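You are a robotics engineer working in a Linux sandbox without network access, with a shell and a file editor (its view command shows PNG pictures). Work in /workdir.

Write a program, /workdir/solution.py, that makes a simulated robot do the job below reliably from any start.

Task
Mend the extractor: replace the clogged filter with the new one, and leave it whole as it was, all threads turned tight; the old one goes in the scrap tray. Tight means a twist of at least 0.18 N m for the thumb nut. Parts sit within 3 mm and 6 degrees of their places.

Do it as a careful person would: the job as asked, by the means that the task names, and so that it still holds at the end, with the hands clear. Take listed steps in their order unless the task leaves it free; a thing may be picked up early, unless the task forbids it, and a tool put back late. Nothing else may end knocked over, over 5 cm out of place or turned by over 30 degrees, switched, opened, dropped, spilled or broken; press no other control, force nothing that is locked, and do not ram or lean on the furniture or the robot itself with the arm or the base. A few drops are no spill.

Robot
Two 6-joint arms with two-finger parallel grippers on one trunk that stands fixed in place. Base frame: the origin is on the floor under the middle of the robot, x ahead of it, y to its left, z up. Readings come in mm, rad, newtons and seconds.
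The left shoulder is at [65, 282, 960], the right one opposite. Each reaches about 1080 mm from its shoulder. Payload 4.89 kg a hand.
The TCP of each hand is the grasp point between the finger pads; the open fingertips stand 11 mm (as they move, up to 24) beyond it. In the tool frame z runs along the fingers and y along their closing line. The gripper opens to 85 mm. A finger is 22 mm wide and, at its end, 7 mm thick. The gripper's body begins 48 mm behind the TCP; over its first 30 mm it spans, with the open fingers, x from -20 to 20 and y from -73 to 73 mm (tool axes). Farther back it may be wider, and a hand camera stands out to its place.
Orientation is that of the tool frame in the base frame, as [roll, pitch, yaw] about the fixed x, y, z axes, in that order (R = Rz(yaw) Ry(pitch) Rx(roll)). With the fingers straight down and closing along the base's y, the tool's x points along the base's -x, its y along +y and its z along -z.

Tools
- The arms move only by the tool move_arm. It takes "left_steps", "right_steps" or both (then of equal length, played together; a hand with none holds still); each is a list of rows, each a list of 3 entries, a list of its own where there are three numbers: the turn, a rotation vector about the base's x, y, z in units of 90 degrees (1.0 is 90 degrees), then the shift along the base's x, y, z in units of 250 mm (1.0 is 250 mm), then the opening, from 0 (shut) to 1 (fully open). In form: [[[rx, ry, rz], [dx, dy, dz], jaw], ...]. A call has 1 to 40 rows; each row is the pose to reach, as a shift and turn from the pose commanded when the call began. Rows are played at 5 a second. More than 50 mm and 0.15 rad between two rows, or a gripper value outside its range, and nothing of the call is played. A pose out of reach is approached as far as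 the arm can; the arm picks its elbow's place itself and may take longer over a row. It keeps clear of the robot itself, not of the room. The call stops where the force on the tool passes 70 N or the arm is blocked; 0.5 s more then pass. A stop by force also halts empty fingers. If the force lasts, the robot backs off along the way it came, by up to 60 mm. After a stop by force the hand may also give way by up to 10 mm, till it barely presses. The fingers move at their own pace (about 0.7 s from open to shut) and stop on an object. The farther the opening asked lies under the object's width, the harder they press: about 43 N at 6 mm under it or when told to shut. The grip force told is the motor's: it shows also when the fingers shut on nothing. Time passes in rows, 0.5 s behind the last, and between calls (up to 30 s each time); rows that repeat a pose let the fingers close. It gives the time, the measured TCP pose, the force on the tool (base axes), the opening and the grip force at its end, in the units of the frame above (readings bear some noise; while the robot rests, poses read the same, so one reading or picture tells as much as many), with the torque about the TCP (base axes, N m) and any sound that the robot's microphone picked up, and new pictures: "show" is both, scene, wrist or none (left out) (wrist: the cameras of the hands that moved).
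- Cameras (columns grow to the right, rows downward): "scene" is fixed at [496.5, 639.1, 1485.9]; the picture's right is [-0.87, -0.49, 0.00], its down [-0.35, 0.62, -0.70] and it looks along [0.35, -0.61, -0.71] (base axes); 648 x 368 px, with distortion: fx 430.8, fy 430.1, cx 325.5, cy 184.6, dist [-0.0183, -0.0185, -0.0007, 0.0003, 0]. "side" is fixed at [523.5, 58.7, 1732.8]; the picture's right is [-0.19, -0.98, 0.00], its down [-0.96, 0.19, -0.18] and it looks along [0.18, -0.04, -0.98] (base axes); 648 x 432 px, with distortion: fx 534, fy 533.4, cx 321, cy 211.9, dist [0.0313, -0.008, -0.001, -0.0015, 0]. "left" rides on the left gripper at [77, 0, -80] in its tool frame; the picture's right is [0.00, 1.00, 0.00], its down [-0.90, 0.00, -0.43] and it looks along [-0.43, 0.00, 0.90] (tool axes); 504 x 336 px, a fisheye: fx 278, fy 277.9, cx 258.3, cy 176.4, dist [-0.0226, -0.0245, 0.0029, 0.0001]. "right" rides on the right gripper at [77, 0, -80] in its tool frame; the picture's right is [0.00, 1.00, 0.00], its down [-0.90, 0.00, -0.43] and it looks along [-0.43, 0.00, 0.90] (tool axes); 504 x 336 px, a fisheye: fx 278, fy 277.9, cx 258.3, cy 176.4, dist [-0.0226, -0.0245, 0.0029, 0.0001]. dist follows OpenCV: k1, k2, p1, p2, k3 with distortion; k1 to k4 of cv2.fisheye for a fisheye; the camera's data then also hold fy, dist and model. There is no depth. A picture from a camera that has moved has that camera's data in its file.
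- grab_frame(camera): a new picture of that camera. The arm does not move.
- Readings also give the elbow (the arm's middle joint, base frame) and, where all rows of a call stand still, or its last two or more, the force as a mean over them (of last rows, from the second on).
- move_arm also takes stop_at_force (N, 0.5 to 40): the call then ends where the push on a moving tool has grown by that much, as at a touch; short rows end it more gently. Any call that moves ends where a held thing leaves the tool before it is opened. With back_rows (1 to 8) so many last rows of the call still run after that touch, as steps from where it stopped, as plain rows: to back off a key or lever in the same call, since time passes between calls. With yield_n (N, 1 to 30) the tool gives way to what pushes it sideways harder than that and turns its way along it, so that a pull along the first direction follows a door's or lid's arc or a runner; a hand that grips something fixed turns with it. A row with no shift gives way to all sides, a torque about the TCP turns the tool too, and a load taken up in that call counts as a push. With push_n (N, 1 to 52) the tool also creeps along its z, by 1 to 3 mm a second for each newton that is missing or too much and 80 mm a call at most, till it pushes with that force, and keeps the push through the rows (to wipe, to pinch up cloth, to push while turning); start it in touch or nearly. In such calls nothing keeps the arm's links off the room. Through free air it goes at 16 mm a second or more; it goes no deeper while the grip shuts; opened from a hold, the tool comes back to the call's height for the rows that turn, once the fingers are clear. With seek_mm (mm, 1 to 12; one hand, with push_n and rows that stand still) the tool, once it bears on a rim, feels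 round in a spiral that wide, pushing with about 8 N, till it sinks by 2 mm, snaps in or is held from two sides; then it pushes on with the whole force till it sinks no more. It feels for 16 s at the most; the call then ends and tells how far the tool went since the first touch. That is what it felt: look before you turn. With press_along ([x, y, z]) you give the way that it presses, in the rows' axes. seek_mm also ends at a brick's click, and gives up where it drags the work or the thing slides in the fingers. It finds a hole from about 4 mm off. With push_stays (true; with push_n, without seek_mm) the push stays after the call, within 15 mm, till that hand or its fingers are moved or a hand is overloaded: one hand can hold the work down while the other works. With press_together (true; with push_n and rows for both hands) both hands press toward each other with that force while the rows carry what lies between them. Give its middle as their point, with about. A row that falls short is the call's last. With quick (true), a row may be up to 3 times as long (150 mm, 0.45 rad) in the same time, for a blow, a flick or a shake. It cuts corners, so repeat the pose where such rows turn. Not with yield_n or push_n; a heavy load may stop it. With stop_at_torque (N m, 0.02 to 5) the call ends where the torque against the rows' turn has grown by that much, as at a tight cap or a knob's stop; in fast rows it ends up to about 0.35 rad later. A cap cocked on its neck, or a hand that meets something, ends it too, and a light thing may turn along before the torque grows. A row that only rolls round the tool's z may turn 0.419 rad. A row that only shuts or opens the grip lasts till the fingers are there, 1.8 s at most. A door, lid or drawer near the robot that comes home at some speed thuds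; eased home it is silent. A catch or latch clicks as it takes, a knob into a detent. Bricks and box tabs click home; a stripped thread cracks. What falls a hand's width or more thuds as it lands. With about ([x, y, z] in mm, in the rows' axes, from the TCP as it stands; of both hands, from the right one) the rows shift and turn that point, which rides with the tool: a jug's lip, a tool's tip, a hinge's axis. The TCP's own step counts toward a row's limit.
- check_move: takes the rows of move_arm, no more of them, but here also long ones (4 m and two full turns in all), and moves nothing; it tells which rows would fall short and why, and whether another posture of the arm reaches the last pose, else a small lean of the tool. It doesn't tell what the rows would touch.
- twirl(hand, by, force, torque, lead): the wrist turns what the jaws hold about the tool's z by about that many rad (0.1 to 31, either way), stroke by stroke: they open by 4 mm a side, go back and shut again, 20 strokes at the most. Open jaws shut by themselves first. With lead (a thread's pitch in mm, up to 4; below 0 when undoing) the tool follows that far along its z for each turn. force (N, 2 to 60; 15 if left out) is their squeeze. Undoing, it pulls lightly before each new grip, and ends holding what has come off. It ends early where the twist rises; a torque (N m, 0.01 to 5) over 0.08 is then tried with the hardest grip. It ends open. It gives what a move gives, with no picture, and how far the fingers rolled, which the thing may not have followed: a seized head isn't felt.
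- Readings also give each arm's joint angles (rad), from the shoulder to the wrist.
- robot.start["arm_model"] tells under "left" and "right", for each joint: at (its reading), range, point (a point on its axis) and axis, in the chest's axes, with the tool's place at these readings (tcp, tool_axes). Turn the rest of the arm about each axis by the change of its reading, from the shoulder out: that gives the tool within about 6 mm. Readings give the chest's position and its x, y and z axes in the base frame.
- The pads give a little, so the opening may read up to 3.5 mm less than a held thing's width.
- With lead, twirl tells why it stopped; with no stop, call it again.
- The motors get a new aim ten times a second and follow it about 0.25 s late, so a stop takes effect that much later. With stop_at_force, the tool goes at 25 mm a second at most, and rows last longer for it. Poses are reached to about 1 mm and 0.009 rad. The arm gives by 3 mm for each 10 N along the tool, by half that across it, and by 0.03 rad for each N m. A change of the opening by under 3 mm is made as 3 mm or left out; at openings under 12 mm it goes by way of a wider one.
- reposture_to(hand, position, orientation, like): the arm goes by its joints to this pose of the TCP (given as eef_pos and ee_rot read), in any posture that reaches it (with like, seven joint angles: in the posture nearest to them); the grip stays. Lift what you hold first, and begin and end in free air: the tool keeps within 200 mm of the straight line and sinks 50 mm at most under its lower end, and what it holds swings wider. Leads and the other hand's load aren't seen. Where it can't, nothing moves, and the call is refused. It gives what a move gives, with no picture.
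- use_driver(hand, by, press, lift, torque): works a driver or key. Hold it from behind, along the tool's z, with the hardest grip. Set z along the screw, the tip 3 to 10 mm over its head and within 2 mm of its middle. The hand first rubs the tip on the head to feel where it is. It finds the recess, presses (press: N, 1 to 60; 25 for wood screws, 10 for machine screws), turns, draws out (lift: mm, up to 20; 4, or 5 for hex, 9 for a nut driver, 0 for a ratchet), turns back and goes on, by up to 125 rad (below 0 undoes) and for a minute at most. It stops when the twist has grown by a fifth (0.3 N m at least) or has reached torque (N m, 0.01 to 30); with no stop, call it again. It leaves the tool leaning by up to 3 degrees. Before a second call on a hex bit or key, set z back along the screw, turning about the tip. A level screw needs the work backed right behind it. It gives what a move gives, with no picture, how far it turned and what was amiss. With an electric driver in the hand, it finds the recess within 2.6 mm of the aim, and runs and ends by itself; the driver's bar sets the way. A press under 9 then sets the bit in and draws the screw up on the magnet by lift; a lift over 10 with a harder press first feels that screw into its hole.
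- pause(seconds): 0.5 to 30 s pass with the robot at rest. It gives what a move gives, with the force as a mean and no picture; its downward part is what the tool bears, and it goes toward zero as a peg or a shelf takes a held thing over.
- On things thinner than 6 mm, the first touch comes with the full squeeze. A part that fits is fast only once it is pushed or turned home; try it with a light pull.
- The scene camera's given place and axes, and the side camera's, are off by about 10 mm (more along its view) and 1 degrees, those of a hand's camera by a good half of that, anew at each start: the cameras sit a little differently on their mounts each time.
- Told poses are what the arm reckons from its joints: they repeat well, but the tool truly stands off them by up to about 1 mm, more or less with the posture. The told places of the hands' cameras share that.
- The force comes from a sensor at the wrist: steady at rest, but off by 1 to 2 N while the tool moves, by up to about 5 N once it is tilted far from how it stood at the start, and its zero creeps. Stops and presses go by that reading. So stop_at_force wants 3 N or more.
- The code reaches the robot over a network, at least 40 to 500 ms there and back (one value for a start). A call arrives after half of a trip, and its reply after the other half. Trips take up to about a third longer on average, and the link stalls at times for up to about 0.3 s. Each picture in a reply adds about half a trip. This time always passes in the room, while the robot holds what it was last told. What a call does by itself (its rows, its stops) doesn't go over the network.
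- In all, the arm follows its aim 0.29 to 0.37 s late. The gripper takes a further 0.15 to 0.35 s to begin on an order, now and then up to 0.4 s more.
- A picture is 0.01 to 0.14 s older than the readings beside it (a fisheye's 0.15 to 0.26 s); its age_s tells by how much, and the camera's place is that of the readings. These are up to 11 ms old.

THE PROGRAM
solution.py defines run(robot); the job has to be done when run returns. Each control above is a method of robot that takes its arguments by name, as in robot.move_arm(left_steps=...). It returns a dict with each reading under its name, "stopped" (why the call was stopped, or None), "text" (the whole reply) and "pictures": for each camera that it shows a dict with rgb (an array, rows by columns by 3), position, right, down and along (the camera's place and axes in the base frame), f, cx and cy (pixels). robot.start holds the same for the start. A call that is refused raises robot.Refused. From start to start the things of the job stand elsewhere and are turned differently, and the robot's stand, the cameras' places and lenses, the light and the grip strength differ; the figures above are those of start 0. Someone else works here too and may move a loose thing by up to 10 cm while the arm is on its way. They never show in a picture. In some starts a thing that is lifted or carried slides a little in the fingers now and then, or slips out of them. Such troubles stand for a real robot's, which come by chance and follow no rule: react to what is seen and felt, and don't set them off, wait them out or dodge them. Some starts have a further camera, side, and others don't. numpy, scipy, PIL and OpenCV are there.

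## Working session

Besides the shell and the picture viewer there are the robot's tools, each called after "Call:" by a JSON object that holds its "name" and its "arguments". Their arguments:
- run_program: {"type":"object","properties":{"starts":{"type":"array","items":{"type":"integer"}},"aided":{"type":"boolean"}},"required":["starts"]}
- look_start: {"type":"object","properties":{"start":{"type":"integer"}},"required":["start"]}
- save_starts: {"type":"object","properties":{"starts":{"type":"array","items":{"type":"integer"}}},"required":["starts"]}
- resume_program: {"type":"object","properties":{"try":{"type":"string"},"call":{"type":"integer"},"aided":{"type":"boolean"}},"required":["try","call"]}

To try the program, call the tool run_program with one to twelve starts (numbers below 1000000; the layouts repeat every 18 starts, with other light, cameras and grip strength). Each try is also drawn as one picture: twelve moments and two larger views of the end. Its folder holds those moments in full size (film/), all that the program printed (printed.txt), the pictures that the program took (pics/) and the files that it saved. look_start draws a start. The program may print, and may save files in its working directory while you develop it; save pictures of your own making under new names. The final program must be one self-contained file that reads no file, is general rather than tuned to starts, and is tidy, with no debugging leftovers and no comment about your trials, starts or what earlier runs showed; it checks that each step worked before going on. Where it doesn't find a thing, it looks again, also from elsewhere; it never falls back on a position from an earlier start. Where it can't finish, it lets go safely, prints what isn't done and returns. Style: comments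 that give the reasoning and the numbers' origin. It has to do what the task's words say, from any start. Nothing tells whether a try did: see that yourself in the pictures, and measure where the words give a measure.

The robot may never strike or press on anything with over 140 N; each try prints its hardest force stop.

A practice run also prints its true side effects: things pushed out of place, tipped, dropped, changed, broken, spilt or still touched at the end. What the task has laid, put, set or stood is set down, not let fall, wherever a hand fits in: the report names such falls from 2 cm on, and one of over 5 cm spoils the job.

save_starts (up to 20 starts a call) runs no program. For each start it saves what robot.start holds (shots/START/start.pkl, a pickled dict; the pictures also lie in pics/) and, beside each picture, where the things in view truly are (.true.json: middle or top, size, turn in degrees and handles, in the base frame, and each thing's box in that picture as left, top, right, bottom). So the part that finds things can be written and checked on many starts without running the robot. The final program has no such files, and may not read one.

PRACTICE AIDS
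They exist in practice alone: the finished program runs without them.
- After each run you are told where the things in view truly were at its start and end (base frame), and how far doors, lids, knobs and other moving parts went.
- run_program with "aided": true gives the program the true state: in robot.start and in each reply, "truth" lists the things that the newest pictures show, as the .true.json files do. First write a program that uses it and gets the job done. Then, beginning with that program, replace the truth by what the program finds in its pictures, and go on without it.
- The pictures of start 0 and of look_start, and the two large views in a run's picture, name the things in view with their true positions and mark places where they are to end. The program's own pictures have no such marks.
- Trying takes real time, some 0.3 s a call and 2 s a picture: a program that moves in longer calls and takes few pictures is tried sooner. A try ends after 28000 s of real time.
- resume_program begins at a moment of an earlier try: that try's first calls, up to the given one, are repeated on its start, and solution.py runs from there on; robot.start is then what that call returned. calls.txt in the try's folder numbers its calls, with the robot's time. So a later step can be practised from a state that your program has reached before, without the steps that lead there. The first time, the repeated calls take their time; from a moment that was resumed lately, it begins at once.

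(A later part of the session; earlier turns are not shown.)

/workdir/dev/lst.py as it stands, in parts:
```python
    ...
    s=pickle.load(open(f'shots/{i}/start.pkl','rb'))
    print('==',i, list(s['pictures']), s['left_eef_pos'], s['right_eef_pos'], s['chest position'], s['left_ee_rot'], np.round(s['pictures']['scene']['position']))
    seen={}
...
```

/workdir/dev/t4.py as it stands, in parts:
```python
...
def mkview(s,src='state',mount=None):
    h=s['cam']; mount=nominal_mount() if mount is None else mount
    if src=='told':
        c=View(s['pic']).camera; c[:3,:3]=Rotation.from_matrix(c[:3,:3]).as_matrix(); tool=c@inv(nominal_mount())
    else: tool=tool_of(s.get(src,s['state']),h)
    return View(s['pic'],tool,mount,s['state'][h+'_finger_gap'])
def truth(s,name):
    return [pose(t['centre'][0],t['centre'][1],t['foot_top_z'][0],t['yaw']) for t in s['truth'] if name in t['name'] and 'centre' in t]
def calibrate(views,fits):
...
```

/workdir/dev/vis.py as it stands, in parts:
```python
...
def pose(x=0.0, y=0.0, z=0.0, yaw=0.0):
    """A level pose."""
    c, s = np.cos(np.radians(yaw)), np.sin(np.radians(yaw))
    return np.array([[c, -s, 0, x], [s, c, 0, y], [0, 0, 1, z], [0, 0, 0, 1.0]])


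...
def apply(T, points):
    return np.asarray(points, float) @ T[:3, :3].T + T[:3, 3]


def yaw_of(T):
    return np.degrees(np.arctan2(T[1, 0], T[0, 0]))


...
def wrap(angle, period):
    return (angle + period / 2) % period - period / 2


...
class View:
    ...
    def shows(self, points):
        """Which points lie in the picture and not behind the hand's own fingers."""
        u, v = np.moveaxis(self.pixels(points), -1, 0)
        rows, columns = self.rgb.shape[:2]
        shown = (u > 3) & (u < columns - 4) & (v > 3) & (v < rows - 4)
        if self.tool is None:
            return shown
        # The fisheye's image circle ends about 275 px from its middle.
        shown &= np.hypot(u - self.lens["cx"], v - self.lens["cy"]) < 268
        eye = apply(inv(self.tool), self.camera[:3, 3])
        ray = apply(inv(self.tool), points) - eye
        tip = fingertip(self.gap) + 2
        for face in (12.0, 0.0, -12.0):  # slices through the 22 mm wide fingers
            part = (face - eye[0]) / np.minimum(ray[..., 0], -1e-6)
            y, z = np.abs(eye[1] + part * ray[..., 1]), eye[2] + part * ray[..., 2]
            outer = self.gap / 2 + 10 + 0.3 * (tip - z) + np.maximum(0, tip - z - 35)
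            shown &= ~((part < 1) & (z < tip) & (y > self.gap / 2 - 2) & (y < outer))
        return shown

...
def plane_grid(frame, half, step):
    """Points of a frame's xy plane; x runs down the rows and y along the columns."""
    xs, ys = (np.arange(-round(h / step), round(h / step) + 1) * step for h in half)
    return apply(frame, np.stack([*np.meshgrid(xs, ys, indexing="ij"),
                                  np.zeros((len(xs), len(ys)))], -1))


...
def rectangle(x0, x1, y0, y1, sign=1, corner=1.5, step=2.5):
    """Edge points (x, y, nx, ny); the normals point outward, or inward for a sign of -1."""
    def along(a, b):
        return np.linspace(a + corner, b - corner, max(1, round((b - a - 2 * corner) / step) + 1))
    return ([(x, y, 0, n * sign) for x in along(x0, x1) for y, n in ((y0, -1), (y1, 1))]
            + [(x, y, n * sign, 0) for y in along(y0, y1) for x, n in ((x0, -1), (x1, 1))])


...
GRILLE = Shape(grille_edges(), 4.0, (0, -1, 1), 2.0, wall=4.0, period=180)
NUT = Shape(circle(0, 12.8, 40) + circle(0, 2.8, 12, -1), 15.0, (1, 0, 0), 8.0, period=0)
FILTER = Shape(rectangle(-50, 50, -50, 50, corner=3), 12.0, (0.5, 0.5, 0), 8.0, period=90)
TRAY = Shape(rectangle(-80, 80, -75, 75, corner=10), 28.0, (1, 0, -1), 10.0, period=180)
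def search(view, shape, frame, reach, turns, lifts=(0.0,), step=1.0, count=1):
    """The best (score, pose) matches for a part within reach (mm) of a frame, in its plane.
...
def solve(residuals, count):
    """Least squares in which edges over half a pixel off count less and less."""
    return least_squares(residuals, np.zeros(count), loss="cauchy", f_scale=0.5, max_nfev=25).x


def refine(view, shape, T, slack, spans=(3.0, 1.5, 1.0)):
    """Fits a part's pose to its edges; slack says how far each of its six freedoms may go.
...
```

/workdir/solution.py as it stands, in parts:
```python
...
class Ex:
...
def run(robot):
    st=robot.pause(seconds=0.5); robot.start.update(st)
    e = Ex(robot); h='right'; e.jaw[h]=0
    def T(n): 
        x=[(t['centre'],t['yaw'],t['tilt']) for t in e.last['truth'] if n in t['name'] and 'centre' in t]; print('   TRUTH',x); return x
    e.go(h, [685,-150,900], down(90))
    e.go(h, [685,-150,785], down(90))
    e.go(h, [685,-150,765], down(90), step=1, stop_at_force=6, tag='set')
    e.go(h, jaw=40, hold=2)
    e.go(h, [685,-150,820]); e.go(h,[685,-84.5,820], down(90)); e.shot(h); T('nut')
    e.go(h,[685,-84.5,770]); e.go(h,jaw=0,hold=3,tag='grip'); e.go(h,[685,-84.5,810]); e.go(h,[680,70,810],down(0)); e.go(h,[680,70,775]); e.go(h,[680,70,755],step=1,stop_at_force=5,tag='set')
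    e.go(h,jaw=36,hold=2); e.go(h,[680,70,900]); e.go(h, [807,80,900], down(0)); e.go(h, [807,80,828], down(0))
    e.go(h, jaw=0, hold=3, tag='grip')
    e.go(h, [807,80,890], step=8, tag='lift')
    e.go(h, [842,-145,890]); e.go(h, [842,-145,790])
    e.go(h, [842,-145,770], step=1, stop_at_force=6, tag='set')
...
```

```bash
cd /workdir; grep -E "^set|^grip|^pre|^ins|^twirl|TRUTH|left the" runs/008_start0/printed.txt | sed 's/ T \[[^]]*\]//; s/stopped in row//; s/the force on the tool changed.*/FORCE/' | cut -c1-150
```

```text
set t 570.9 right [685.5, -150.2, 773.8] [3.14, 0.011, -1.571] F [-0.8, -0.2, -1.5] gap 8.0 43.1 stop  17 (right hand): FORCE
   TRUTH [([685.0, -85.0, 752.0], -155.0, 0), ([690.0, -10.0, 748.0], -80.0, 0)]
grip t 580.2 right [685.4, -84.5, 769.8] [3.136, 0.0, -1.571] F [-1.6, -0.4, 0.3] gap 25.6 42.9 stop  []
set t 590.6 right [680.5, 69.7, 765.8] [3.14, -0.002, -3.138] F [-1.4, -0.7, 1.7] gap 25.6 42.7 stop  14 (right hand): FORCE
grip t 601.1 right [806.9, 80.2, 828.2] [-3.14, 0.004, 3.138] F [-1.4, -0.6, 0.5] gap 18.1 42.8 stop  []
set t 611.6 right [842.5, -144.5, 782.5] [-3.14, 0.004, 3.138] F [-1.3, 0.0, 0.9] gap 18.1 42.6 stop  14 (right hand): FORCE
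grip t 625.4 left [742.2, 322.9, 778.2] [3.14, 0.002, 2.616] F [-0.4, 0.6, 0.1] gap 18.1 42.8 stop  []
   TRUTH [([807.0, 79.0, 865.0], -90.0, 0)]
pre t 633.1 left [806.5, 79.9, 863.9] [-3.137, 0.002, 3.14] F [0.0, 0.5, -1.0] gap 18.1 42.5 stop  []
   TRUTH [([806.0, 80.0, 839.0], -90.0, 0)]
ins 0 0 0 t 640.1 left [807.6, 79.8, 828.1] [3.14, 0.0, 3.14] F [-0.7, 1.3, 0.5] gap 18.1 42.8 stop  28 (left hand): FORCE
   TRUTH [([807.0, 80.0, 804.0], -90.0, 0)]
pre t 645.3 left [809.3, 80.4, 863.4] [-3.136, 0.003, 3.14] F [-0.1, 0.4, -1.6] gap 18.1 43.5 stop  []
   TRUTH [([809.0, 80.0, 839.0], -90.0, 0)]
ins 1.5 0 0 t 649.1 left [808.0, 80.3, 849.5] [-3.138, 0.003, 3.141] F [-0.3, 0.2, -1.1] gap 18.1 42.8 stop  13 (left hand): FORCE
   TRUTH [([809.0, 80.0, 825.0], -90.0, 9)]
pre t 653.5 left [807.4, 82.3, 864.2] [3.14, -0.003, -3.138] F [0.5, -2.2, 1.2] gap 18.1 43.4 stop  []
   TRUTH [([808.0, 82.0, 840.0], -90.0, 9)]
ins 0 2.5 0 t 656.6 left [807.4, 83.3, 856.5] [3.13, 0.002, 3.142] F [-0.2, 0.2, 1.0] gap 18.1 42.8 stop  10 (left hand): FORCE
   TRUTH [([807.0, 84.0, 832.0], -89.0, 2)]
pre t 660.8 left [806.8, 79.8, 863.9] [3.141, -0.002, -3.106] F [-0.9, 0.9, -1.0] gap 18.1 42.6 stop  []
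   TRUTH [([807.0, 80.0, 839.0], -87.0, 2)]
ins 0 0 2 t 663.7 left [807.6, 80.9, 857.2] [-3.142, -0.002, -3.109] F [-0.2, 1.1, 0.7] gap 18.1 42.8 stop  9 (left hand): FORCE
   TRUTH [([807.0, 81.0, 833.0], -87.0, 1)]
pre t 668.0 left [807.3, 79.5, 863.8] [-3.141, -0.001, -3.08] F [-0.4, 0.3, -0.5] gap 18.1 42.7 stop  []
   TRUTH [([807.0, 80.0, 839.0], -85.0, 1)]
ins 0 0 3.5 t 671.0 left [807.5, 79.6, 857.8] [-3.14, -0.001, -3.08] F [0.1, 0.6, -0.6] gap 18.1 43.2 stop  9 (left hand): FORCE
   TRUTH [([807.0, 79.0, 834.0], -85.0, 0)]
pre t 675.2 left [807.2, 80.6, 863.4] [3.136, 0.005, 3.138] F [-0.7, 0.4, -1.4] gap 18.1 42.5 stop  []
   TRUTH [([807.0, 81.0, 839.0], -89.0, 1)]
ins 0 0 0 t 682.2 left [807.4, 80.0, 827.8] [3.141, -0.002, 3.137] F [-1.1, 1.0, 6.2] gap 18.1 43.0 stop  []
   TRUTH [([807.0, 80.0, 803.0], -89.0, 0)]
   TRUTH [([807.0, 80.0, 803.0], -89.0, 0)]
   TRUTH [([685.0, -150.0, 752.0], -90.0, 0)]
grip t 696.1 right [684.6, -150.2, 768.4] [3.141, 0.005, -1.575] F [-1.5, -1.5, 1.9] gap 8.0 43.2 stop  []
   TRUTH [([807.0, 80.0, 863.0], -90.0, 0)]
pre t 704.3 right [807.4, 79.7, 870.5] [-3.136, 0.005, -1.567] F [-1.8, -0.5, -0.5] gap 8.0 42.7 stop  []
   TRUTH [([808.0, 80.0, 848.0], -90.0, 0)]
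ins 0 0 0 t 710.1 right [807.3, 80.2, 854.1] [3.14, 0.004, -1.567] F [-2.0, -1.1, 1.1] gap 8.0 43.2 stop  23 (right hand): FORCE
   TRUTH [([807.0, 80.0, 832.0], -90.0, 0)]
pre t 714.9 right [808.8, 80.1, 869.9] [-3.14, -0.005, -1.567] F [-1.7, -1.0, -0.2] gap 8.0 42.8 stop  []
   TRUTH [([809.0, 80.0, 848.0], -90.0, 1)]
ins 1 0 0 t 720.6 right [807.9, 80.4, 854.0] [3.14, 0.004, -1.569] F [-1.6, -1.3, -0.1] gap 8.0 42.8 stop  23 (right hand): FORCE
   TRUTH [([808.0, 80.0, 832.0], -90.0, 0)]
pre t 725.4 right [808.6, 80.2, 870.3] [-3.139, -0.005, -1.576] F [-1.8, -1.0, -0.1] gap 8.0 43.5 stop  []
   TRUTH [([809.0, 80.0, 848.0], -90.0, 0)]
ins 2 0 0 t 728.1 right [808.4, 80.5, 868.8] [-3.14, -0.002, -1.571] F [-2.4, 0.1, 0.9] gap 8.0 43.4 stop  8 (right hand): FORCE
   TRUTH [([808.0, 80.0, 847.0], -90.0, 0)]
pre t 732.5 right [807.2, 81.3, 870.0] [3.141, 0.001, -1.564] F [-1.4, -0.6, -1.0] gap 8.0 42.6 stop  []
   TRUTH [([807.0, 81.0, 848.0], -90.0, 0)]
ins 0 1.2 0 t 738.3 right [807.3, 81.1, 854.1] [-3.141, 0.002, -1.573] F [-1.6, -0.8, 0.8] gap 8.0 42.9 stop  23 (right hand): FORCE
   TRUTH [([807.0, 81.0, 832.0], -90.0, 0)]
pre t 743.1 right [806.8, 82.2, 869.5] [-3.138, -0.005, -1.566] F [-1.2, -1.0, -1.3] gap 8.0 42.5 stop  []
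   TRUTH [([807.0, 82.0, 848.0], -90.0, 1)]
ins 0 2.2 0 t 745.7 right [807.2, 81.6, 868.4] [-3.138, 0.0, -1.566] F [-1.3, -1.9, 0.3] gap 8.0 43.3 stop  7 (right hand): FORCE
   TRUTH [([807.0, 81.0, 846.0], -90.0, 0)]
pre t 750.2 right [807.0, 79.8, 870.1] [3.138, -0.003, -1.548] F [-0.8, -0.4, -1.1] gap 8.0 43.1 stop  []
   TRUTH [([807.0, 79.0, 848.0], -89.0, 0)]
ins 0 0 1.2 t 755.9 right [807.0, 80.2, 854.0] [3.14, 0.002, -1.555] F [-2.4, -0.7, 0.2] gap 8.0 42.7 stop  23 (right hand): FORCE
   TRUTH [([807.0, 80.0, 832.0], -89.0, 0)]
pre t 760.8 right [806.6, 80.5, 870.0] [3.141, 0.002, -1.573] F [-1.7, -1.0, -1.0] gap 8.0 42.8 stop  []
   TRUTH [([807.0, 80.0, 848.0], -90.0, 0)]
ins 0 0 0 t 766.6 right [807.2, 80.4, 854.1] [-3.14, 0.002, -1.574] F [-1.4, -0.1, 0.5] gap 8.0 42.8 stop  23 (right hand): FORCE
   TRUTH [([807.0, 80.0, 832.0], -90.0, 0)]
   TRUTH [([807.0, 80.0, 832.0], -90.0, 0)]
   TRUTH [([680.0, 70.0, 748.0], 115.0, 0), ([690.0, -10.0, 748.0], -80.0, 0)]
grip t 780.7 right [690.3, -10.2, 765.4] [-3.14, -0.004, -3.136] F [-1.6, -0.7, 0.5] gap 25.6 42.7 stop  []
pre t 789.9 right [807.0, 14.2, 866.8] [3.138, -0.007, -3.14] F [-1.4, -0.5, -0.5] gap 25.6 43.0 stop  []
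   TRUTH [([680.0, 70.0, 748.0], 115.0, 0), ([807.0, 14.0, 849.0], -80.0, 0)]
ins 0 0 t 794.1 right [807.3, 14.7, 855.5] [3.138, 0.0, -3.14] F [-1.5, -0.1, 0.5] gap 25.3 42.9 stop  15 (right hand): FORCE
   TRUTH [([680.0, 70.0, 748.0], 115.0, 0), ([807.0, 15.0, 837.0], -79.0, 0)]
pre t 798.5 right [807.9, 13.9, 866.3] [3.14, 0.0, -3.14] F [-1.4, -0.7, -0.7] gap 25.3 42.9 stop  []
   TRUTH [([680.0, 70.0, 748.0], 115.0, 0), ([808.0, 14.0, 848.0], -79.0, 0)]
ins 1 0 t 802.2 right [807.4, 14.6, 855.6] [-3.14, 0.002, 3.138] F [-1.3, -0.6, 0.2] gap 25.3 43.2 stop  12 (right hand): FORCE
   TRUTH [([680.0, 70.0, 748.0], 115.0, 0), ([807.0, 15.0, 837.0], -79.0, 0)]
pre t 806.6 right [809.2, 15.0, 866.0] [3.136, -0.002, -3.136] F [-1.0, -0.6, -0.9] gap 25.3 43.0 stop  []
   TRUTH [([680.0, 70.0, 748.0], 115.0, 0), ([809.0, 15.0, 848.0], -78.0, 0)]
ins 2 0 t 809.8 right [808.9, 14.9, 860.7] [3.136, -0.003, -3.136] F [-2.1, -1.1, -0.3] gap 25.3 43.0 stop  10 (right hand): FORCE
   TRUTH [([680.0, 70.0, 748.0], 115.0, 0), ([809.0, 15.0, 843.0], -78.0, 0)]
pre t 814.0 right [807.3, 16.5, 866.0] [-3.138, 0.002, 3.138] F [-1.3, -1.0, -0.6] gap 25.3 42.9 stop  []
   TRUTH [([680.0, 70.0, 748.0], 115.0, 0), ([807.0, 16.0, 848.0], -78.0, 0)]
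ins 0 1.5 t 817.4 right [807.1, 15.1, 859.4] [3.14, -0.001, -3.138] F [-1.5, -1.0, -1.8] gap 25.3 42.7 stop  11 (right hand): FORCE
   TRUTH [([680.0, 70.0, 748.0], 115.0, 0), ([807.0, 15.0, 841.0], -78.0, 0)]
pre t 821.7 right [807.1, 17.7, 865.5] [3.14, 0.0, 3.135] F [-1.6, -1.2, -1.0] gap 25.3 43.1 stop  []
   TRUTH [([680.0, 70.0, 748.0], 115.0, 0), ([807.0, 18.0, 848.0], -79.0, 0)]
ins 0 3 t 824.7 right [807.7, 17.4, 861.5] [3.14, 0.0, 3.136] F [-1.1, -0.5, 0.2] gap 25.3 42.9 stop  9 (right hand): FORCE
   TRUTH [([680.0, 70.0, 748.0], 115.0, 0), ([807.0, 17.0, 844.0], -79.0, 0)]
pre t 828.9 right [807.2, 15.0, 866.5] [3.14, -0.001, -3.14] F [-1.7, -0.2, -0.2] gap 25.3 42.5 stop  []
   TRUTH [([680.0, 70.0, 748.0], 115.0, 0), ([807.0, 15.0, 848.0], -78.0, 0)]
ins 0 0 t 832.6 right [807.3, 14.8, 855.8] [3.14, -0.001, -3.138] F [-0.9, -0.9, 0.3] gap 25.3 42.8 stop  12 (right hand): FORCE
   TRUTH [([680.0, 70.0, 748.0], 115.0, 0), ([807.0, 14.0, 837.0], -78.0, 0)]
twirl t 899.5 right [806.6, 14.3, 854.5] [3.133, 0.0, 0.88] F [-1.0, -0.1, -0.4] gap 38.4 0.1 stop  ['fingers rolled: 17.977', 'strokes: 7']
   TRUTH [([680.0, 70.0, 748.0], 115.0, 0), ([807.0, 14.0, 835.0], -26.0, 0)]
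twirl t 963.9 right [807.2, 14.5, 851.8] [-3.137, 0.007, 0.874] F [-1.2, -0.5, 0.0] gap 38.4 0.0 stop  ['fingers rolled: 15.708', 'strokes: 6']
   TRUTH [([680.0, 70.0, 748.0], 115.0, 0), ([807.0, 15.0, 832.0], 155.0, 0)]
twirl t 1001.2 right [806.9, 14.5, 851.5] [-3.14, -0.01, -2.792] F [-1.1, -1.3, -0.5] gap 38.4 0.0 stop the twist at the wrist rose to the torque aske
   TRUTH [([680.0, 70.0, 748.0], 115.0, 0), ([807.0, 14.0, 831.0], -114.0, 0)]
```

```bash
cd /workdir; ls dev runs; cat > dev/t7.py <<'E'
import sys; sys.path.insert(0,'dev')
from t4 import *
# mounts from the calibration run of start 0 (left), and from run 008 for the right hand
S=pickle.load(open('runs/007_start0/shots.pkl','rb'))
M={}
ss=[s for s in S if s['cam']=='left' and s['tag']=='cal']
G=truth(ss[0],'grille')[0]
def cal(ss):
    views=[mkview(s) for s in ss]; fits=[]
    for v in views:
        (s1,T),=search(v,GRILLE,G,15,[0],np.arange(-15,16,3)); T,q=refine(v,GRILLE,T,[10,10,10,2,2,2]); fits.append(T)
    return calibrate(views,fits)
M['left']=cal(ss)[0]
s5=pickle.load(open('runs/005_start0/shots.pkl','rb'))
ss=[s for s in S if s['cam']=='right' and s['tag']=='cal'][:5]+[s for s in s5 if s['cam']=='right'][:4]
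M['right'],Gf,x,r=cal(ss); print(Gf[:3,3],x)
pickle.dump(M,open('dev/M0.pkl','wb'))
for run in ('006','008'):
  for k,s in enumerate(pickle.load(open(f'runs/{run}_start0/shots.pkl','rb'))):
    if s['cam'] not in M or (run=='008' and k%3) or (run=='006' and k>19): continue
    v=mkview(s,mount=M[s['cam']]); out=[]
    for name,shape in (('grille',GRILLE),('nut',NUT),('filter',FILTER),('tray',TRAY)):
        for T0 in truth(s,name):
            if v.shows(apply(T0,shape.points)).mean()<0.5: continue
            (s1,T),=search(v,shape,T0,12,[0],[0]); T,q=refine(v,shape,T,[5,5,3,1,1,2] if name!='nut' else [5,5,1,.01,.01,.01])
            out.append(f"{name} {T[:3,3]-T0[:3,3]} {wrap(yaw_of(T)-yaw_of(T0),360):.1f} s{s1:.2f} q{q:.2f}")
    print(run,k,s['cam'][0],int(v.tool[2,3]),' | '.join(out))
E
python3 dev/t7.py
```

```text
dev:
base.py
cam.py
g.png
grid.py
lst.py
m_left0.png
m_left1.png
m_right0.png
m_right1.png
m_scene0.png
m_scene1.png
m_side0.png
m_side1.png
mont.py
t1.py
t2.py
t3.py
t4.py
t5.py
t6.py
vis.py

runs:
002_start0
003_start0
004_start0
005_start0
006_start0
007_start0
007_start10
007_start14
007_start5
008_start0
[807.    80.07 814.68] [-0.53 -6.43 -6.66 -0.34  0.82 -0.38 -2.59 -8.01  4.54  0.74  0.01]
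006 0 r 773 grille [ 0.26 -0.37 -3.03] 0.0 s0.72 q0.99 | filter [ 6.59  3.87 -0.29] 0.3 s0.35 q0.44
006 1 r 840 grille [-0.05 -0.04 -4.79] -0.2 s0.68 q0.94 | nut [-0.06  0.3  -5.54] -0.0 s0.80 q1.00 | nut [ 0.18 -2.12 -3.66] 0.0 s0.76 q1.00 | filter [ 7.51  5.51 -0.01] -0.2 s0.35 q0.29 | tray [-2.62 -0.87 -4.66] 0.1 s0.72 q0.86
006 2 r 839 grille [-0.05 -0.29 -5.68] -0.1 s0.67 q0.93 | nut [-0.47 -0.29 -4.73] -0.0 s0.86 q1.00 | nut [ 0.63  1.26 -6.63] 0.0 s0.83 q1.00 | filter [-0.47 11.82  2.72] -0.2 s0.30 q0.15
006 3 r 800 grille [ 3.24 -0.54 -4.45] -0.6 s0.34 q0.80 | nut [ 6.14 -2.11 -5.73] 0.0 s0.80 q0.87 | nut [ 4.19 -0.25 -4.68] 0.0 s0.80 q0.94 | filter [-5.99 -9.92 -0.04] 0.1 s0.25 q0.25 | tray [-12.21   9.81  -1.97] -1.3 s0.28 q0.47
006 4 r 920 grille [-1.1   5.85  2.69] 0.3 s0.60 q0.93 | nut [-1.19 -3.33 -9.89] -0.0 s0.86 q1.00 | nut [ -1.13  -2.23 -10.71] -0.0 s0.89 q1.00 | filter [-0.5  -2.09 -1.75] 0.2 s0.89 q1.00 | filter [10.37 -8.65 -0.08] 0.1 s0.46 q0.44 | filter [-0.02 -0.18 -4.95] 0.1 s0.65 q0.99 | tray [-2.05  2.05 -3.42] 0.2 s0.77 q0.90
006 5 r 869 grille [-0.41 -1.14 -6.08] -0.1 s0.52 q0.94 | nut [-1.01 -2.74 -8.86] 0.0 s0.86 q1.00 | nut [-0.66 -1.38 -8.18] -0.0 s0.90 q1.00 | filter [-0.26 -2.48 -2.11] 0.1 s0.90 q1.00 | filter [ 1.59  0.09 -5.5 ] 0.1 s0.50 q0.87 | tray [-1.65  1.73 -4.48] 0.2 s0.73 q0.92
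006 6 r 828 nut [-0.35 -1.13 -7.13] 0.0 s0.87 q1.00 | filter [ 0.55 -0.13 -5.35] -0.0 s0.39 q0.67 | tray [-5.43  5.15 -2.62] 1.0 s0.68 q0.80
006 7 r 828 nut [-0.5  -1.26 -7.44] -0.0 s0.88 q1.00 | filter [ 2.54 -0.46 -5.27] -0.0 s0.49 q0.60 | tray [-5.64  5.34 -2.57] 0.9 s0.69 q0.84
006 8 r 879 grille [-0.19 -1.64 -6.51] -0.1 s0.56 q0.94 | nut [-0.74 -1.91 -7.95] 0.0 s0.86 q1.00 | nut [-0.77 -1.78 -9.27] 0.0 s0.90 q1.00 | filter [-0.37 -2.31 -1.95] 0.1 s0.90 q1.00 | filter [-1.51 -6.75 -1.49] -0.0 s0.51 q0.86 | tray [-4.76  4.98 -1.63] 0.5 s0.74 q0.85
006 9 r 799 filter [-0.02  0.13 -4.39] -0.0 s0.66 q1.00 | tray [-0.9  -3.77 -0.2 ] -0.2 s0.62 q0.48
006 10 r 782 filter [ 0.37 -0.27 -4.89] -0.0 s0.53 q1.00 | tray [-2.23 -3.97 -0.31] -0.0 s0.65 q0.46
006 11 r 899 filter [-0.34  0.53 -4.22] 0.0 s0.79 q1.00 | tray [-0.64  0.32 -5.68] -0.0 s0.83 q1.00
006 12 r 920 grille [-0.93  5.37  1.72] 0.2 s0.59 q0.93 | nut [ -1.04  -3.25 -10.19] 0.0 s0.86 q1.00 | nut [ -0.91  -2.07 -10.72] 0.0 s0.89 q1.00 | filter [-0.57 -2.2  -1.82] 0.2 s0.89 q1.00 | filter [10.14 -8.22  0.06] -0.1 s0.44 q0.38 | filter [-1.58  3.02 -2.33] 0.2 s0.74 q1.00 | tray [-1.56  1.72 -4.55] 0.1 s0.75 q0.87
006 13 r 899 
006 14 r 870 filter [-6.24  7.93  0.37] 1.3 s0.66 q0.91 | tray [-2.79  4.04 -2.74] 0.7 s0.64 q0.67
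006 15 l 859 nut [-1.77  5.25  0.15] 0.0 s0.74 q1.00 | nut [-1.51  2.53 -0.48] -0.0 s0.75 q1.00 | filter [ 0.34  0.02 -0.51] -0.0 s0.91 q1.00
006 16 l 778 filter [ 0.06  0.01 -0.09] -0.0 s0.91 q1.00
006 17 l 778 filter [-0.43  0.23 -0.1 ] -0.1 s0.91 q1.00
006 18 l 869 grille [-2.05  1.04 -0.78] -0.2 s0.23 q0.50 | nut [-1.91  3.88 -0.12] -0.0 s0.74 q1.00 | nut [-1.48  2.16 -0.34] -0.0 s0.76 q1.00 | filter [-0.13  0.03  0.31] -0.1 s0.91 q1.00 | filter [7. 5. 0.] 0.0 s0.25 q0.00
006 19 l 869 grille [-0.97 -0.39 -1.78] -0.3 s0.58 q0.95 | nut [-1.27 -1.72 -3.83] -0.0 s0.87 q1.00 | nut [-0.83 -0.89 -3.34] 0.0 s0.90 q1.00 | filter [-11.07   1.48  -0.01] -0.1 s0.46 q0.70 | filter [-0.99  0.9  -0.89] -0.0 s0.84 q1.00 | tray [-2.07  1.53 -0.83] -0.1 s0.77 q0.91
008 0 r 820 grille [ 0.35 -0.45 -5.48] -0.0 s0.64 q0.95 | nut [ 0.23 -0.23 -5.71] 0.0 s0.79 q0.96 | nut [ 0.2   0.64 -6.5 ] -0.0 s0.80 q1.00 | filter [ 7.26 -7.88  0.06] -0.0 s0.39 q0.18
008 3 l 863 nut [-0.82 -0.51 -3.13] -0.0 s0.91 q1.00 | filter [0.28 0.   0.16] -0.1 s0.91 q1.00 | filter [-0.69  1.21 -0.36] -0.1 s0.80 q1.00 | tray [-1.88  1.47 -0.86] 0.1 s0.75 q0.90
008 6 l 863 nut [-0.3   0.29 -0.37] -0.0 s0.90 q1.00 | filter [ 0.13 -0.61  0.79] -0.4 s0.89 q1.00 | filter [-0.29  0.21 -0.4 ] -0.1 s0.79 q1.00 | tray [-1.59  0.69 -0.68] -0.0 s0.74 q0.89
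008 9 r 900 grille [ 0.44 -0.2  -5.35] 0.1 s0.76 q0.99 | nut [-0.23 -5.19 -1.61] 0.0 s0.76 q1.00 | nut [ 0.17  1.85 -7.38] -0.0 s0.79 q1.00 | filter [10.03  6.45 -3.57] 0.2 s0.33 q0.32 | filter [ 0.22 -0.   -4.36] -0.1 s0.77 q1.00 | tray [-2.13 -0.7  -4.04] -0.1 s0.80 q0.88
008 12 r 884 grille [ 0.12 -0.18 -4.98] 0.2 s0.59 q0.94 | nut [-3.22  0.96 -9.2 ] -0.0 s0.92 q1.00 | nut [-2.58 -0.49 -8.96] -0.0 s0.92 q1.00 | filter [-0.09 15.55 -4.23] -0.1 s0.35 q0.59 | filter [ 6.32 -2.84 -0.03] -0.7 s0.45 q0.53
008 15 r 869 grille [-0.18 -0.47 -4.91] 0.2 s0.57 q0.94 | nut [ -3.57   1.54 -10.05] -0.0 s0.92 q1.00 | nut [-1.42 -0.38 -7.25] 0.0 s0.92 q1.00 | filter [ 0.52 10.34 -3.75] -0.1 s0.31 q0.39 | filter [-6.6   6.89 -1.17] 0.4 s0.29 q0.17
008 18 r 868 grille [ 0.37  0.08 -5.01] 0.1 s0.58 q0.94 | nut [-3.18  1.08 -9.27] 0.0 s0.91 q1.00 | nut [-2.05 -0.47 -8.09] -0.0 s0.92 q1.00 | filter [ 0.03 11.09 -4.56] -0.1 s0.25 q0.36 | filter [-7.64  5.76 -0.19] 1.6 s0.28 q0.18
008 21 r 869 grille [-0.13 -0.33 -5.28] 0.3 s0.61 q0.94 | nut [-2.59  1.11 -8.96] 0.0 s0.92 q1.00 | nut [-1.72 -0.25 -7.97] 0.0 s0.92 q1.00 | filter [ 0.23 12.46 -4.62] -0.2 s0.24 q0.30 | filter [-6.25  6.71 -1.19] 0.5 s0.25 q0.18
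008 24 r 854 grille [-0.03 -0.04 -5.72] -0.4 s0.37 q0.99 | nut [-2.26  0.75 -7.64] -0.0 s0.92 q1.00 | nut [-1.91 -0.2  -7.63] -0.0 s0.92 q1.00 | filter [-1.17  9.98  0.  ] 0.0 s0.13 q0.00 | filter [-11.26   4.02  -2.99] -0.4 s0.48 q0.52
008 27 r 919 grille [ 0.06 -0.18 -5.44] -0.2 s0.72 q0.98 | nut [ -3.68   1.13 -11.19] -0.0 s0.92 q1.00 | nut [-2.59 -0.71 -9.89] 0.0 s0.92 q1.00 | filter [-1.13 -3.81 -0.06] -0.0 s0.27 q0.31 | filter [13.12  4.86  0.05] -0.2 s0.34 q0.32
008 30 r 880 grille [ 0.3   0.29 -5.11] -0.0 s0.61 q0.88 | nut [-1.2   0.29 -6.99] -0.0 s0.90 q1.00 | nut [ 0.94  0.08 -5.27] 0.0 s0.77 q0.89 | filter [8.02 1.77 2.89] -1.0 s0.42 q0.38 | filter [7.04 8.25 4.65] -0.1 s0.09 q0.11 | filter [-0.77  1.37 -3.32] 0.1 s0.75 q1.00 | tray [-6.52  9.35  0.97] -0.4 s0.78 q0.84
008 33 r 866 grille [ 0.49  0.3  -5.01] -0.0 s0.64 q0.87 | nut [ 0.81  0.01 -5.48] 0.0 s0.82 q0.86 | filter [9.13 1.78 4.67] -1.0 s0.38 q0.42 | filter [ 3. -1.  0.] 0.0 s0.18 q0.00 | filter [-0.15  1.07 -3.8 ] 0.2 s0.74 q1.00 | tray [-6.29  9.68  0.37] -0.4 s0.78 q0.83
008 36 r 866 grille [ 0.77  0.26 -5.12] -0.1 s0.61 q0.87 | nut [ 0.7  -0.05 -5.8 ] -0.0 s0.80 q0.86 | filter [9.9  1.97 3.85] -0.8 s0.41 q0.43 | filter [ 2. -1.  0.] 0.0 s0.19 q0.00 | filter [-0.69  1.21 -3.32] -0.1 s0.74 q1.00 | tray [-6.73  9.61  0.54] -0.5 s0.77 q0.82
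008 39 r 851 grille [ 0.63  0.14 -5.52] -0.2 s0.57 q0.93 | nut [-0.8   0.51 -6.9 ] -0.0 s0.90 q1.00 | nut [ 1.01  0.79 -5.92] 0.0 s0.80 q0.85 | filter [ 9.78 11.56 -0.26] -1.0 s0.30 q0.20 | filter [ 0.88 10.93  1.27] -0.3 s0.20 q0.00 | filter [ 0.31  0.25 -4.58] 0.1 s0.72 q1.00 | tray [-5.77  6.81 -0.19] -0.1 s0.80 q0.83
```

```bash
cd /workdir; cat > dev/sol.py <<'E'
"""Replaces the clogged filter of a fume extractor.

The order is the leaflet's, backward and then forward: thumb nuts off, grille off, old
filter into the scrap tray, new filter in, grille on, thumb nuts on and tight.

The parts fit with about 1 mm to spare, while a hand camera may sit 10 mm off its told
place. So each hand first calibrates its camera on the extractor. From then on a part is
measured just before it is gripped and again in the fingers just before it is put down,
is lowered by touch, and is looked at once more after the fingers have let go.

Lengths are in mm, angles in degrees unless said otherwise, and poses are 4x4 matrices.
"""
import itertools

import cv2
import numpy as np
from scipy.optimize import least_squares
from scipy.spatial.transform import Rotation

# The extractor. Heights count from its rim, on which the grille lies. The figures are
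# measured in rectified close-ups and by touch.
HOUSING = np.array([75.0, 68.0])  # half its length and half its width
BENCH = -80.0
WELL_FLOOR = -30.0
GRILLE_TOP = 4.0
THREAD_START = 9.7      # where a nut's underside rests on the stud before it is turned
STUD_TIP = 16.0
STUD = 65.5             # from the middle to either stud
PITCH = 1.0             # of the M6 thread
TRAY_FLOOR = 4.0        # over the bench

USUAL_BENCH_Z = 740.0   # only the middle of the first search; the height is then measured
TRAVEL = 68.0           # TCP height at which a held part clears studs and handle by 10 mm
TIGHT = 0.3             # N m: the 0.18 asked for, with room for the sensor's 0.03 error
TOUCH = 5.0             # N: safely over the 2 N that the sensor is off in motion


class Miss(Exception):
    """An attempt went wrong; looking and trying again may mend it."""


class Stuck(Exception):
    """The job can't be carried on."""


# ------------------------------------------------------------------------------ poses

def pose(x=0.0, y=0.0, z=0.0, yaw=0.0):
    """A level pose."""
    c, s = np.cos(np.radians(yaw)), np.sin(np.radians(yaw))
    return np.array([[c, -s, 0, x], [s, c, 0, y], [0, 0, 1, z], [0, 0, 0, 1.0]])


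def nudge(six):
    """The pose made of a shift and a rotation vector."""
    T = np.eye(4)
    T[:3, :3] = Rotation.from_rotvec(six[3:], degrees=True).as_matrix()
    T[:3, 3] = six[:3]
    return T


def difference(T, start):
    """The shift and the rotation vector, in base axes, that lead from start to T."""
    turn = Rotation.from_matrix(T[:3, :3] @ start[:3, :3].T).as_rotvec(degrees=True)
    return T[:3, 3] - start[:3, 3], turn


def fingers_down(x, y, z, yaw=0.0, lean=0.0):
    """A tool pose; lean swings the fingertips away from the side that the camera is on."""
    return pose(x, y, z, yaw) @ nudge([0, 0, 0, 0, -lean, 0]) @ np.diag([-1.0, 1, -1, 1])


def raised(T, height):
    return pose(z=height) @ T


def inv(T):
    return np.linalg.inv(T)


def apply(T, points):
    return np.asarray(points, float) @ T[:3, :3].T + T[:3, 3]


def yaw_of(T):
    """Read off the y axis, which for a tool is the closing line and stays level."""
    return np.degrees(np.arctan2(-T[0, 1], T[1, 1]))


def tilt_of(T):
    return np.degrees(np.arccos(np.clip(T[2, 2], -1, 1)))


def wrap(angle, period):
    return (angle + period / 2) % period - period / 2


def apart(T, other):
    """The level distance between two poses."""
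    return np.linalg.norm(T[:2, 3] - other[:2, 3])


def fingertip(gap):
    """How far the fingertips stand beyond the TCP: 24 shut, 22.2 at a gap of 40, 11 open."""
    return 24.0 - 13.0 * (max(gap, 0.0) / 85.0) ** 2.6


# ------------------------------------------------------------------------------ parts

def rectangle(x0, x1, y0, y1, sign=1, corner=3.0, step=2.5):
    """Edge points (x, y, nx, ny); the normals point outward, or inward for a sign of -1."""
    def along(a, b):
        return np.linspace(a + corner, b - corner, max(1, round((b - a - 2 * corner) / step) + 1))
    return ([(x, y, 0, n * sign) for x in along(x0, x1) for y, n in ((y0, -1), (y1, 1))]
            + [(x, y, n * sign, 0) for y in along(y0, y1) for x, n in ((x0, -1), (x1, 1))])


def circle(radius, count, sign=1):
    angles = np.arange(count) * 2 * np.pi / count
    return [(radius * c, radius * s, c * sign, s * sign)
            for c, s in zip(np.cos(angles), np.sin(angles))]


def grille_edges():
    """A 150 x 124 plate; nine 3 mm bars and a 10 mm cross bar divide its 100 mm window."""
    bars = np.arange(-40.0, 41.0, 10.0)
    slots = zip([-50.0, *(bars + 1.5)], [*(bars - 1.5), 50.0])
    return (rectangle(-75, 75, -62, 62, corner=7, step=2)
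            + [edge for x0, x1 in slots for y0, y1 in ((-50, -5), (5, 50))
               for edge in rectangle(x0, x1, y0, y1, -1, corner=2.5, step=5)])


class Part:
    """A thing known by the edges of a flat face. Its origin is the middle of its underside.

    top: that face's height.  wall: the depth of the side walls below it, if they are of
    the face's colour.  mix: the blend of red, green and blue in which the face outshines
    what borders it, by at least contrast grey levels a pixel.  period: the turn after
    which it looks the same, 0 if it is round.  least: the lowest believable search score.
    width, floor, height: the width of what is gripped, and the heights of its foot and top.
    tint: the range of (red - blue) / (red + blue) on the face.
    """

    def __init__(self, name, edges, top, mix, contrast, period, least, wall=0.0,
                 width=0.0, floor=0.0, height=0.0, tint=(-1.0, 1.0)):
        edges = np.array(edges, float)
        self.points = np.column_stack([edges[:, :2], np.full(len(edges), top)])
        self.normals = np.column_stack([edges[:, 2:], np.zeros(len(edges))])
        self.radius = np.hypot(edges[:, 0], edges[:, 1]).max()
        self.name, self.top, self.mix = name, top, np.array(mix, np.float32)
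        self.contrast, self.period, self.least, self.wall = contrast, period, least, wall
        self.width, self.floor, self.height, self.tint = width, floor, height, tint

    def turns(self, spread=180.0):
        """Turns to try, 3 degrees apart: the worst misfit is then 2 mm at the part's rim."""
        spread = min(spread, self.period / 2)
        return np.arange(-spread, spread + 0.1, 3.0)


# Blue less green sets the grille off even from the blue bench. Red alone marks a nut,
# whether it shows as brass or glares white.
GRILLE = Part("grille", grille_edges(), 4.0, (0, -1, 1), 2.0, 180, 0.3, wall=4.0,
              width=8.0, floor=4.0, height=24.0)
NUT = Part("thumb nut", circle(12.7, 40) + circle(2.8, 12, -1), 15.0, (1, 0, 0), 6.0, 0, 0.6,
           width=26.0, height=15.0)
# A filter is known by the 100 mm medium in its dark frame: white if new, brown if clogged.
NEW_FILTER, OLD_FILTER = (
    Part(name, rectangle(-50, 50, -50, 50), 12.0, (0.5, 0.5, 0), 4.0, 90, 0.45,
         width=18.0, floor=12.0, height=27.0, tint=tint)
    for name, tint in (("new filter", (-1.0, 0.19)), ("clogged filter", (0.19, 1.0))))
TRAY = Part("scrap tray", rectangle(-80, 80, -75, 75, corner=10), 28.0, (1, 0, -1), 8.0, 180,
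            0.5, tint=(0.3, 1.0))


# --------------------------------------------------------------------------- pictures

class View:
    """A hand camera's picture, with the tool's pose and opening when it was taken."""

    def __init__(self, picture, tool, mount, gap):
        self.lens, self.tool, self.camera, self.gap = picture, tool, tool @ mount, gap
        self.rgb = picture["rgb"].astype(np.float32)
        # Blur acts on linear light and sharpening on grey levels; with an exponent between
        # the two, an edge's steepest point leans least toward either side.
        self.linear = 255 * (self.rgb / 255) ** 1.4

    def pixels(self, points, camera=None):
        """Where points of the base frame fall in the picture, by OpenCV's fisheye model."""
        camera = self.camera if camera is None else camera
        x, y, z = np.moveaxis(apply(inv(camera), points), -1, 0)
        radius = np.hypot(x, y) + 1e-9
        angle = np.minimum(np.arctan2(radius, z), 1.5)
        scale = angle * np.polyval([*self.lens["dist"][::-1], 1.0], angle ** 2) / radius
        return np.stack([self.lens["f"] * x * scale + self.lens["cx"],
                         self.lens["fy"] * y * scale + self.lens["cy"]], -1)

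    def shows(self, points):
        """Which points lie in the picture and not behind the hand's own fingers."""
        u, v = np.moveaxis(self.pixels(points), -1, 0)
        rows, columns = self.rgb.shape[:2]
        shown = (u > 3) & (u < columns - 4) & (v > 3) & (v < rows - 4)
        # The lens's image circle ends 55 degrees off its axis.
        shown &= np.hypot(u - self.lens["cx"], v - self.lens["cy"]) < 0.96 * self.lens["f"]
        eye = apply(inv(self.tool), self.camera[:3, 3])
        ray = apply(inv(self.tool), points) - eye
        for face in (12.0, 0.0, -12.0):  # slices through the 22 mm wide fingers
            along = (face - eye[0]) / np.minimum(ray[..., 0], -1e-6)
            out = np.abs(eye[1] + along * ray[..., 1]) - self.gap / 2
            back = fingertip(self.gap) + 2 - (eye[2] + along * ray[..., 2])
            thickness = 10 + 0.3 * back + np.maximum(0, back - 35)  # the links spread out
            shown &= ~((along < 1) & (back > 0) & (out > -2) & (out < thickness))
        return shown


def sample(image, pixels):
    pixels = pixels.astype(np.float32)
    return cv2.remap(image, pixels[..., 0], pixels[..., 1], cv2.INTER_CUBIC,
                     borderMode=cv2.BORDER_REPLICATE)


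def plane_grid(frame, half, step):
    """Points of a frame's xy plane; x runs down the rows and y along the columns."""
    xs, ys = (np.arange(-round(h / step), round(h / step) + 1) * step for h in half)
    x, y = np.meshgrid(xs, ys, indexing="ij")
    return apply(frame, np.stack([x, y, np.zeros_like(x)], -1))


def search(view, part, frames, reach, turns, count=1):
    """The best separate matches for a part lying in the plane of any of the frames.

    The picture is flattened onto the plane of the part's face. A match's score is the share
    of the part's edges that meet a colour step of the right direction there, so neither
    the light's strength nor its colour matters.
    """
    step = 1.0 if reach < 40 or part.radius < 20 else 1.5  # mm a cell
    rim = int(part.radius / step) + 2
    half = (round(reach / step) + rim) * step
    image = view.rgb @ part.mix
    kernels = []
    for turn in turns:
        kernel = np.zeros((2 * rim + 1, 2 * rim + 1, 3), np.float32)
        cells = np.round(apply(pose(yaw=turn), part.points)[:, :2] / step).astype(int) + rim
        weights = apply(pose(z=1, yaw=turn), part.normals) / len(cells)
        np.add.at(kernel, tuple(cells.T), weights)
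        kernels.append((turn, kernel[..., :2].copy(), kernel[..., 2].copy()))
    matches = []
    for frame in frames:
        grid = plane_grid(frame @ pose(z=part.top), (half, half), step)
        shown = view.shows(grid).astype(np.float32)
        flat = cv2.GaussianBlur(sample(image, view.pixels(grid)), (0, 0), 1.0)
        slope = -np.stack(np.gradient(flat), -1)
        slope *= (shown / (np.linalg.norm(slope, axis=-1) + part.contrast / 2))[..., None]
        for turn, normals, presence in kernels:
            seen = cv2.matchTemplate(shown, presence, cv2.TM_CCORR)
            # The floor of 0.6 keeps a mostly hidden part from scoring well.
            scores = cv2.matchTemplate(slope, normals, cv2.TM_CCORR) / np.maximum(seen, 0.6)
            for _ in range(count):
                cell = np.unravel_index(scores.argmax(), scores.shape)
                x, y = (np.array(cell) - np.array(scores.shape) // 2) * step
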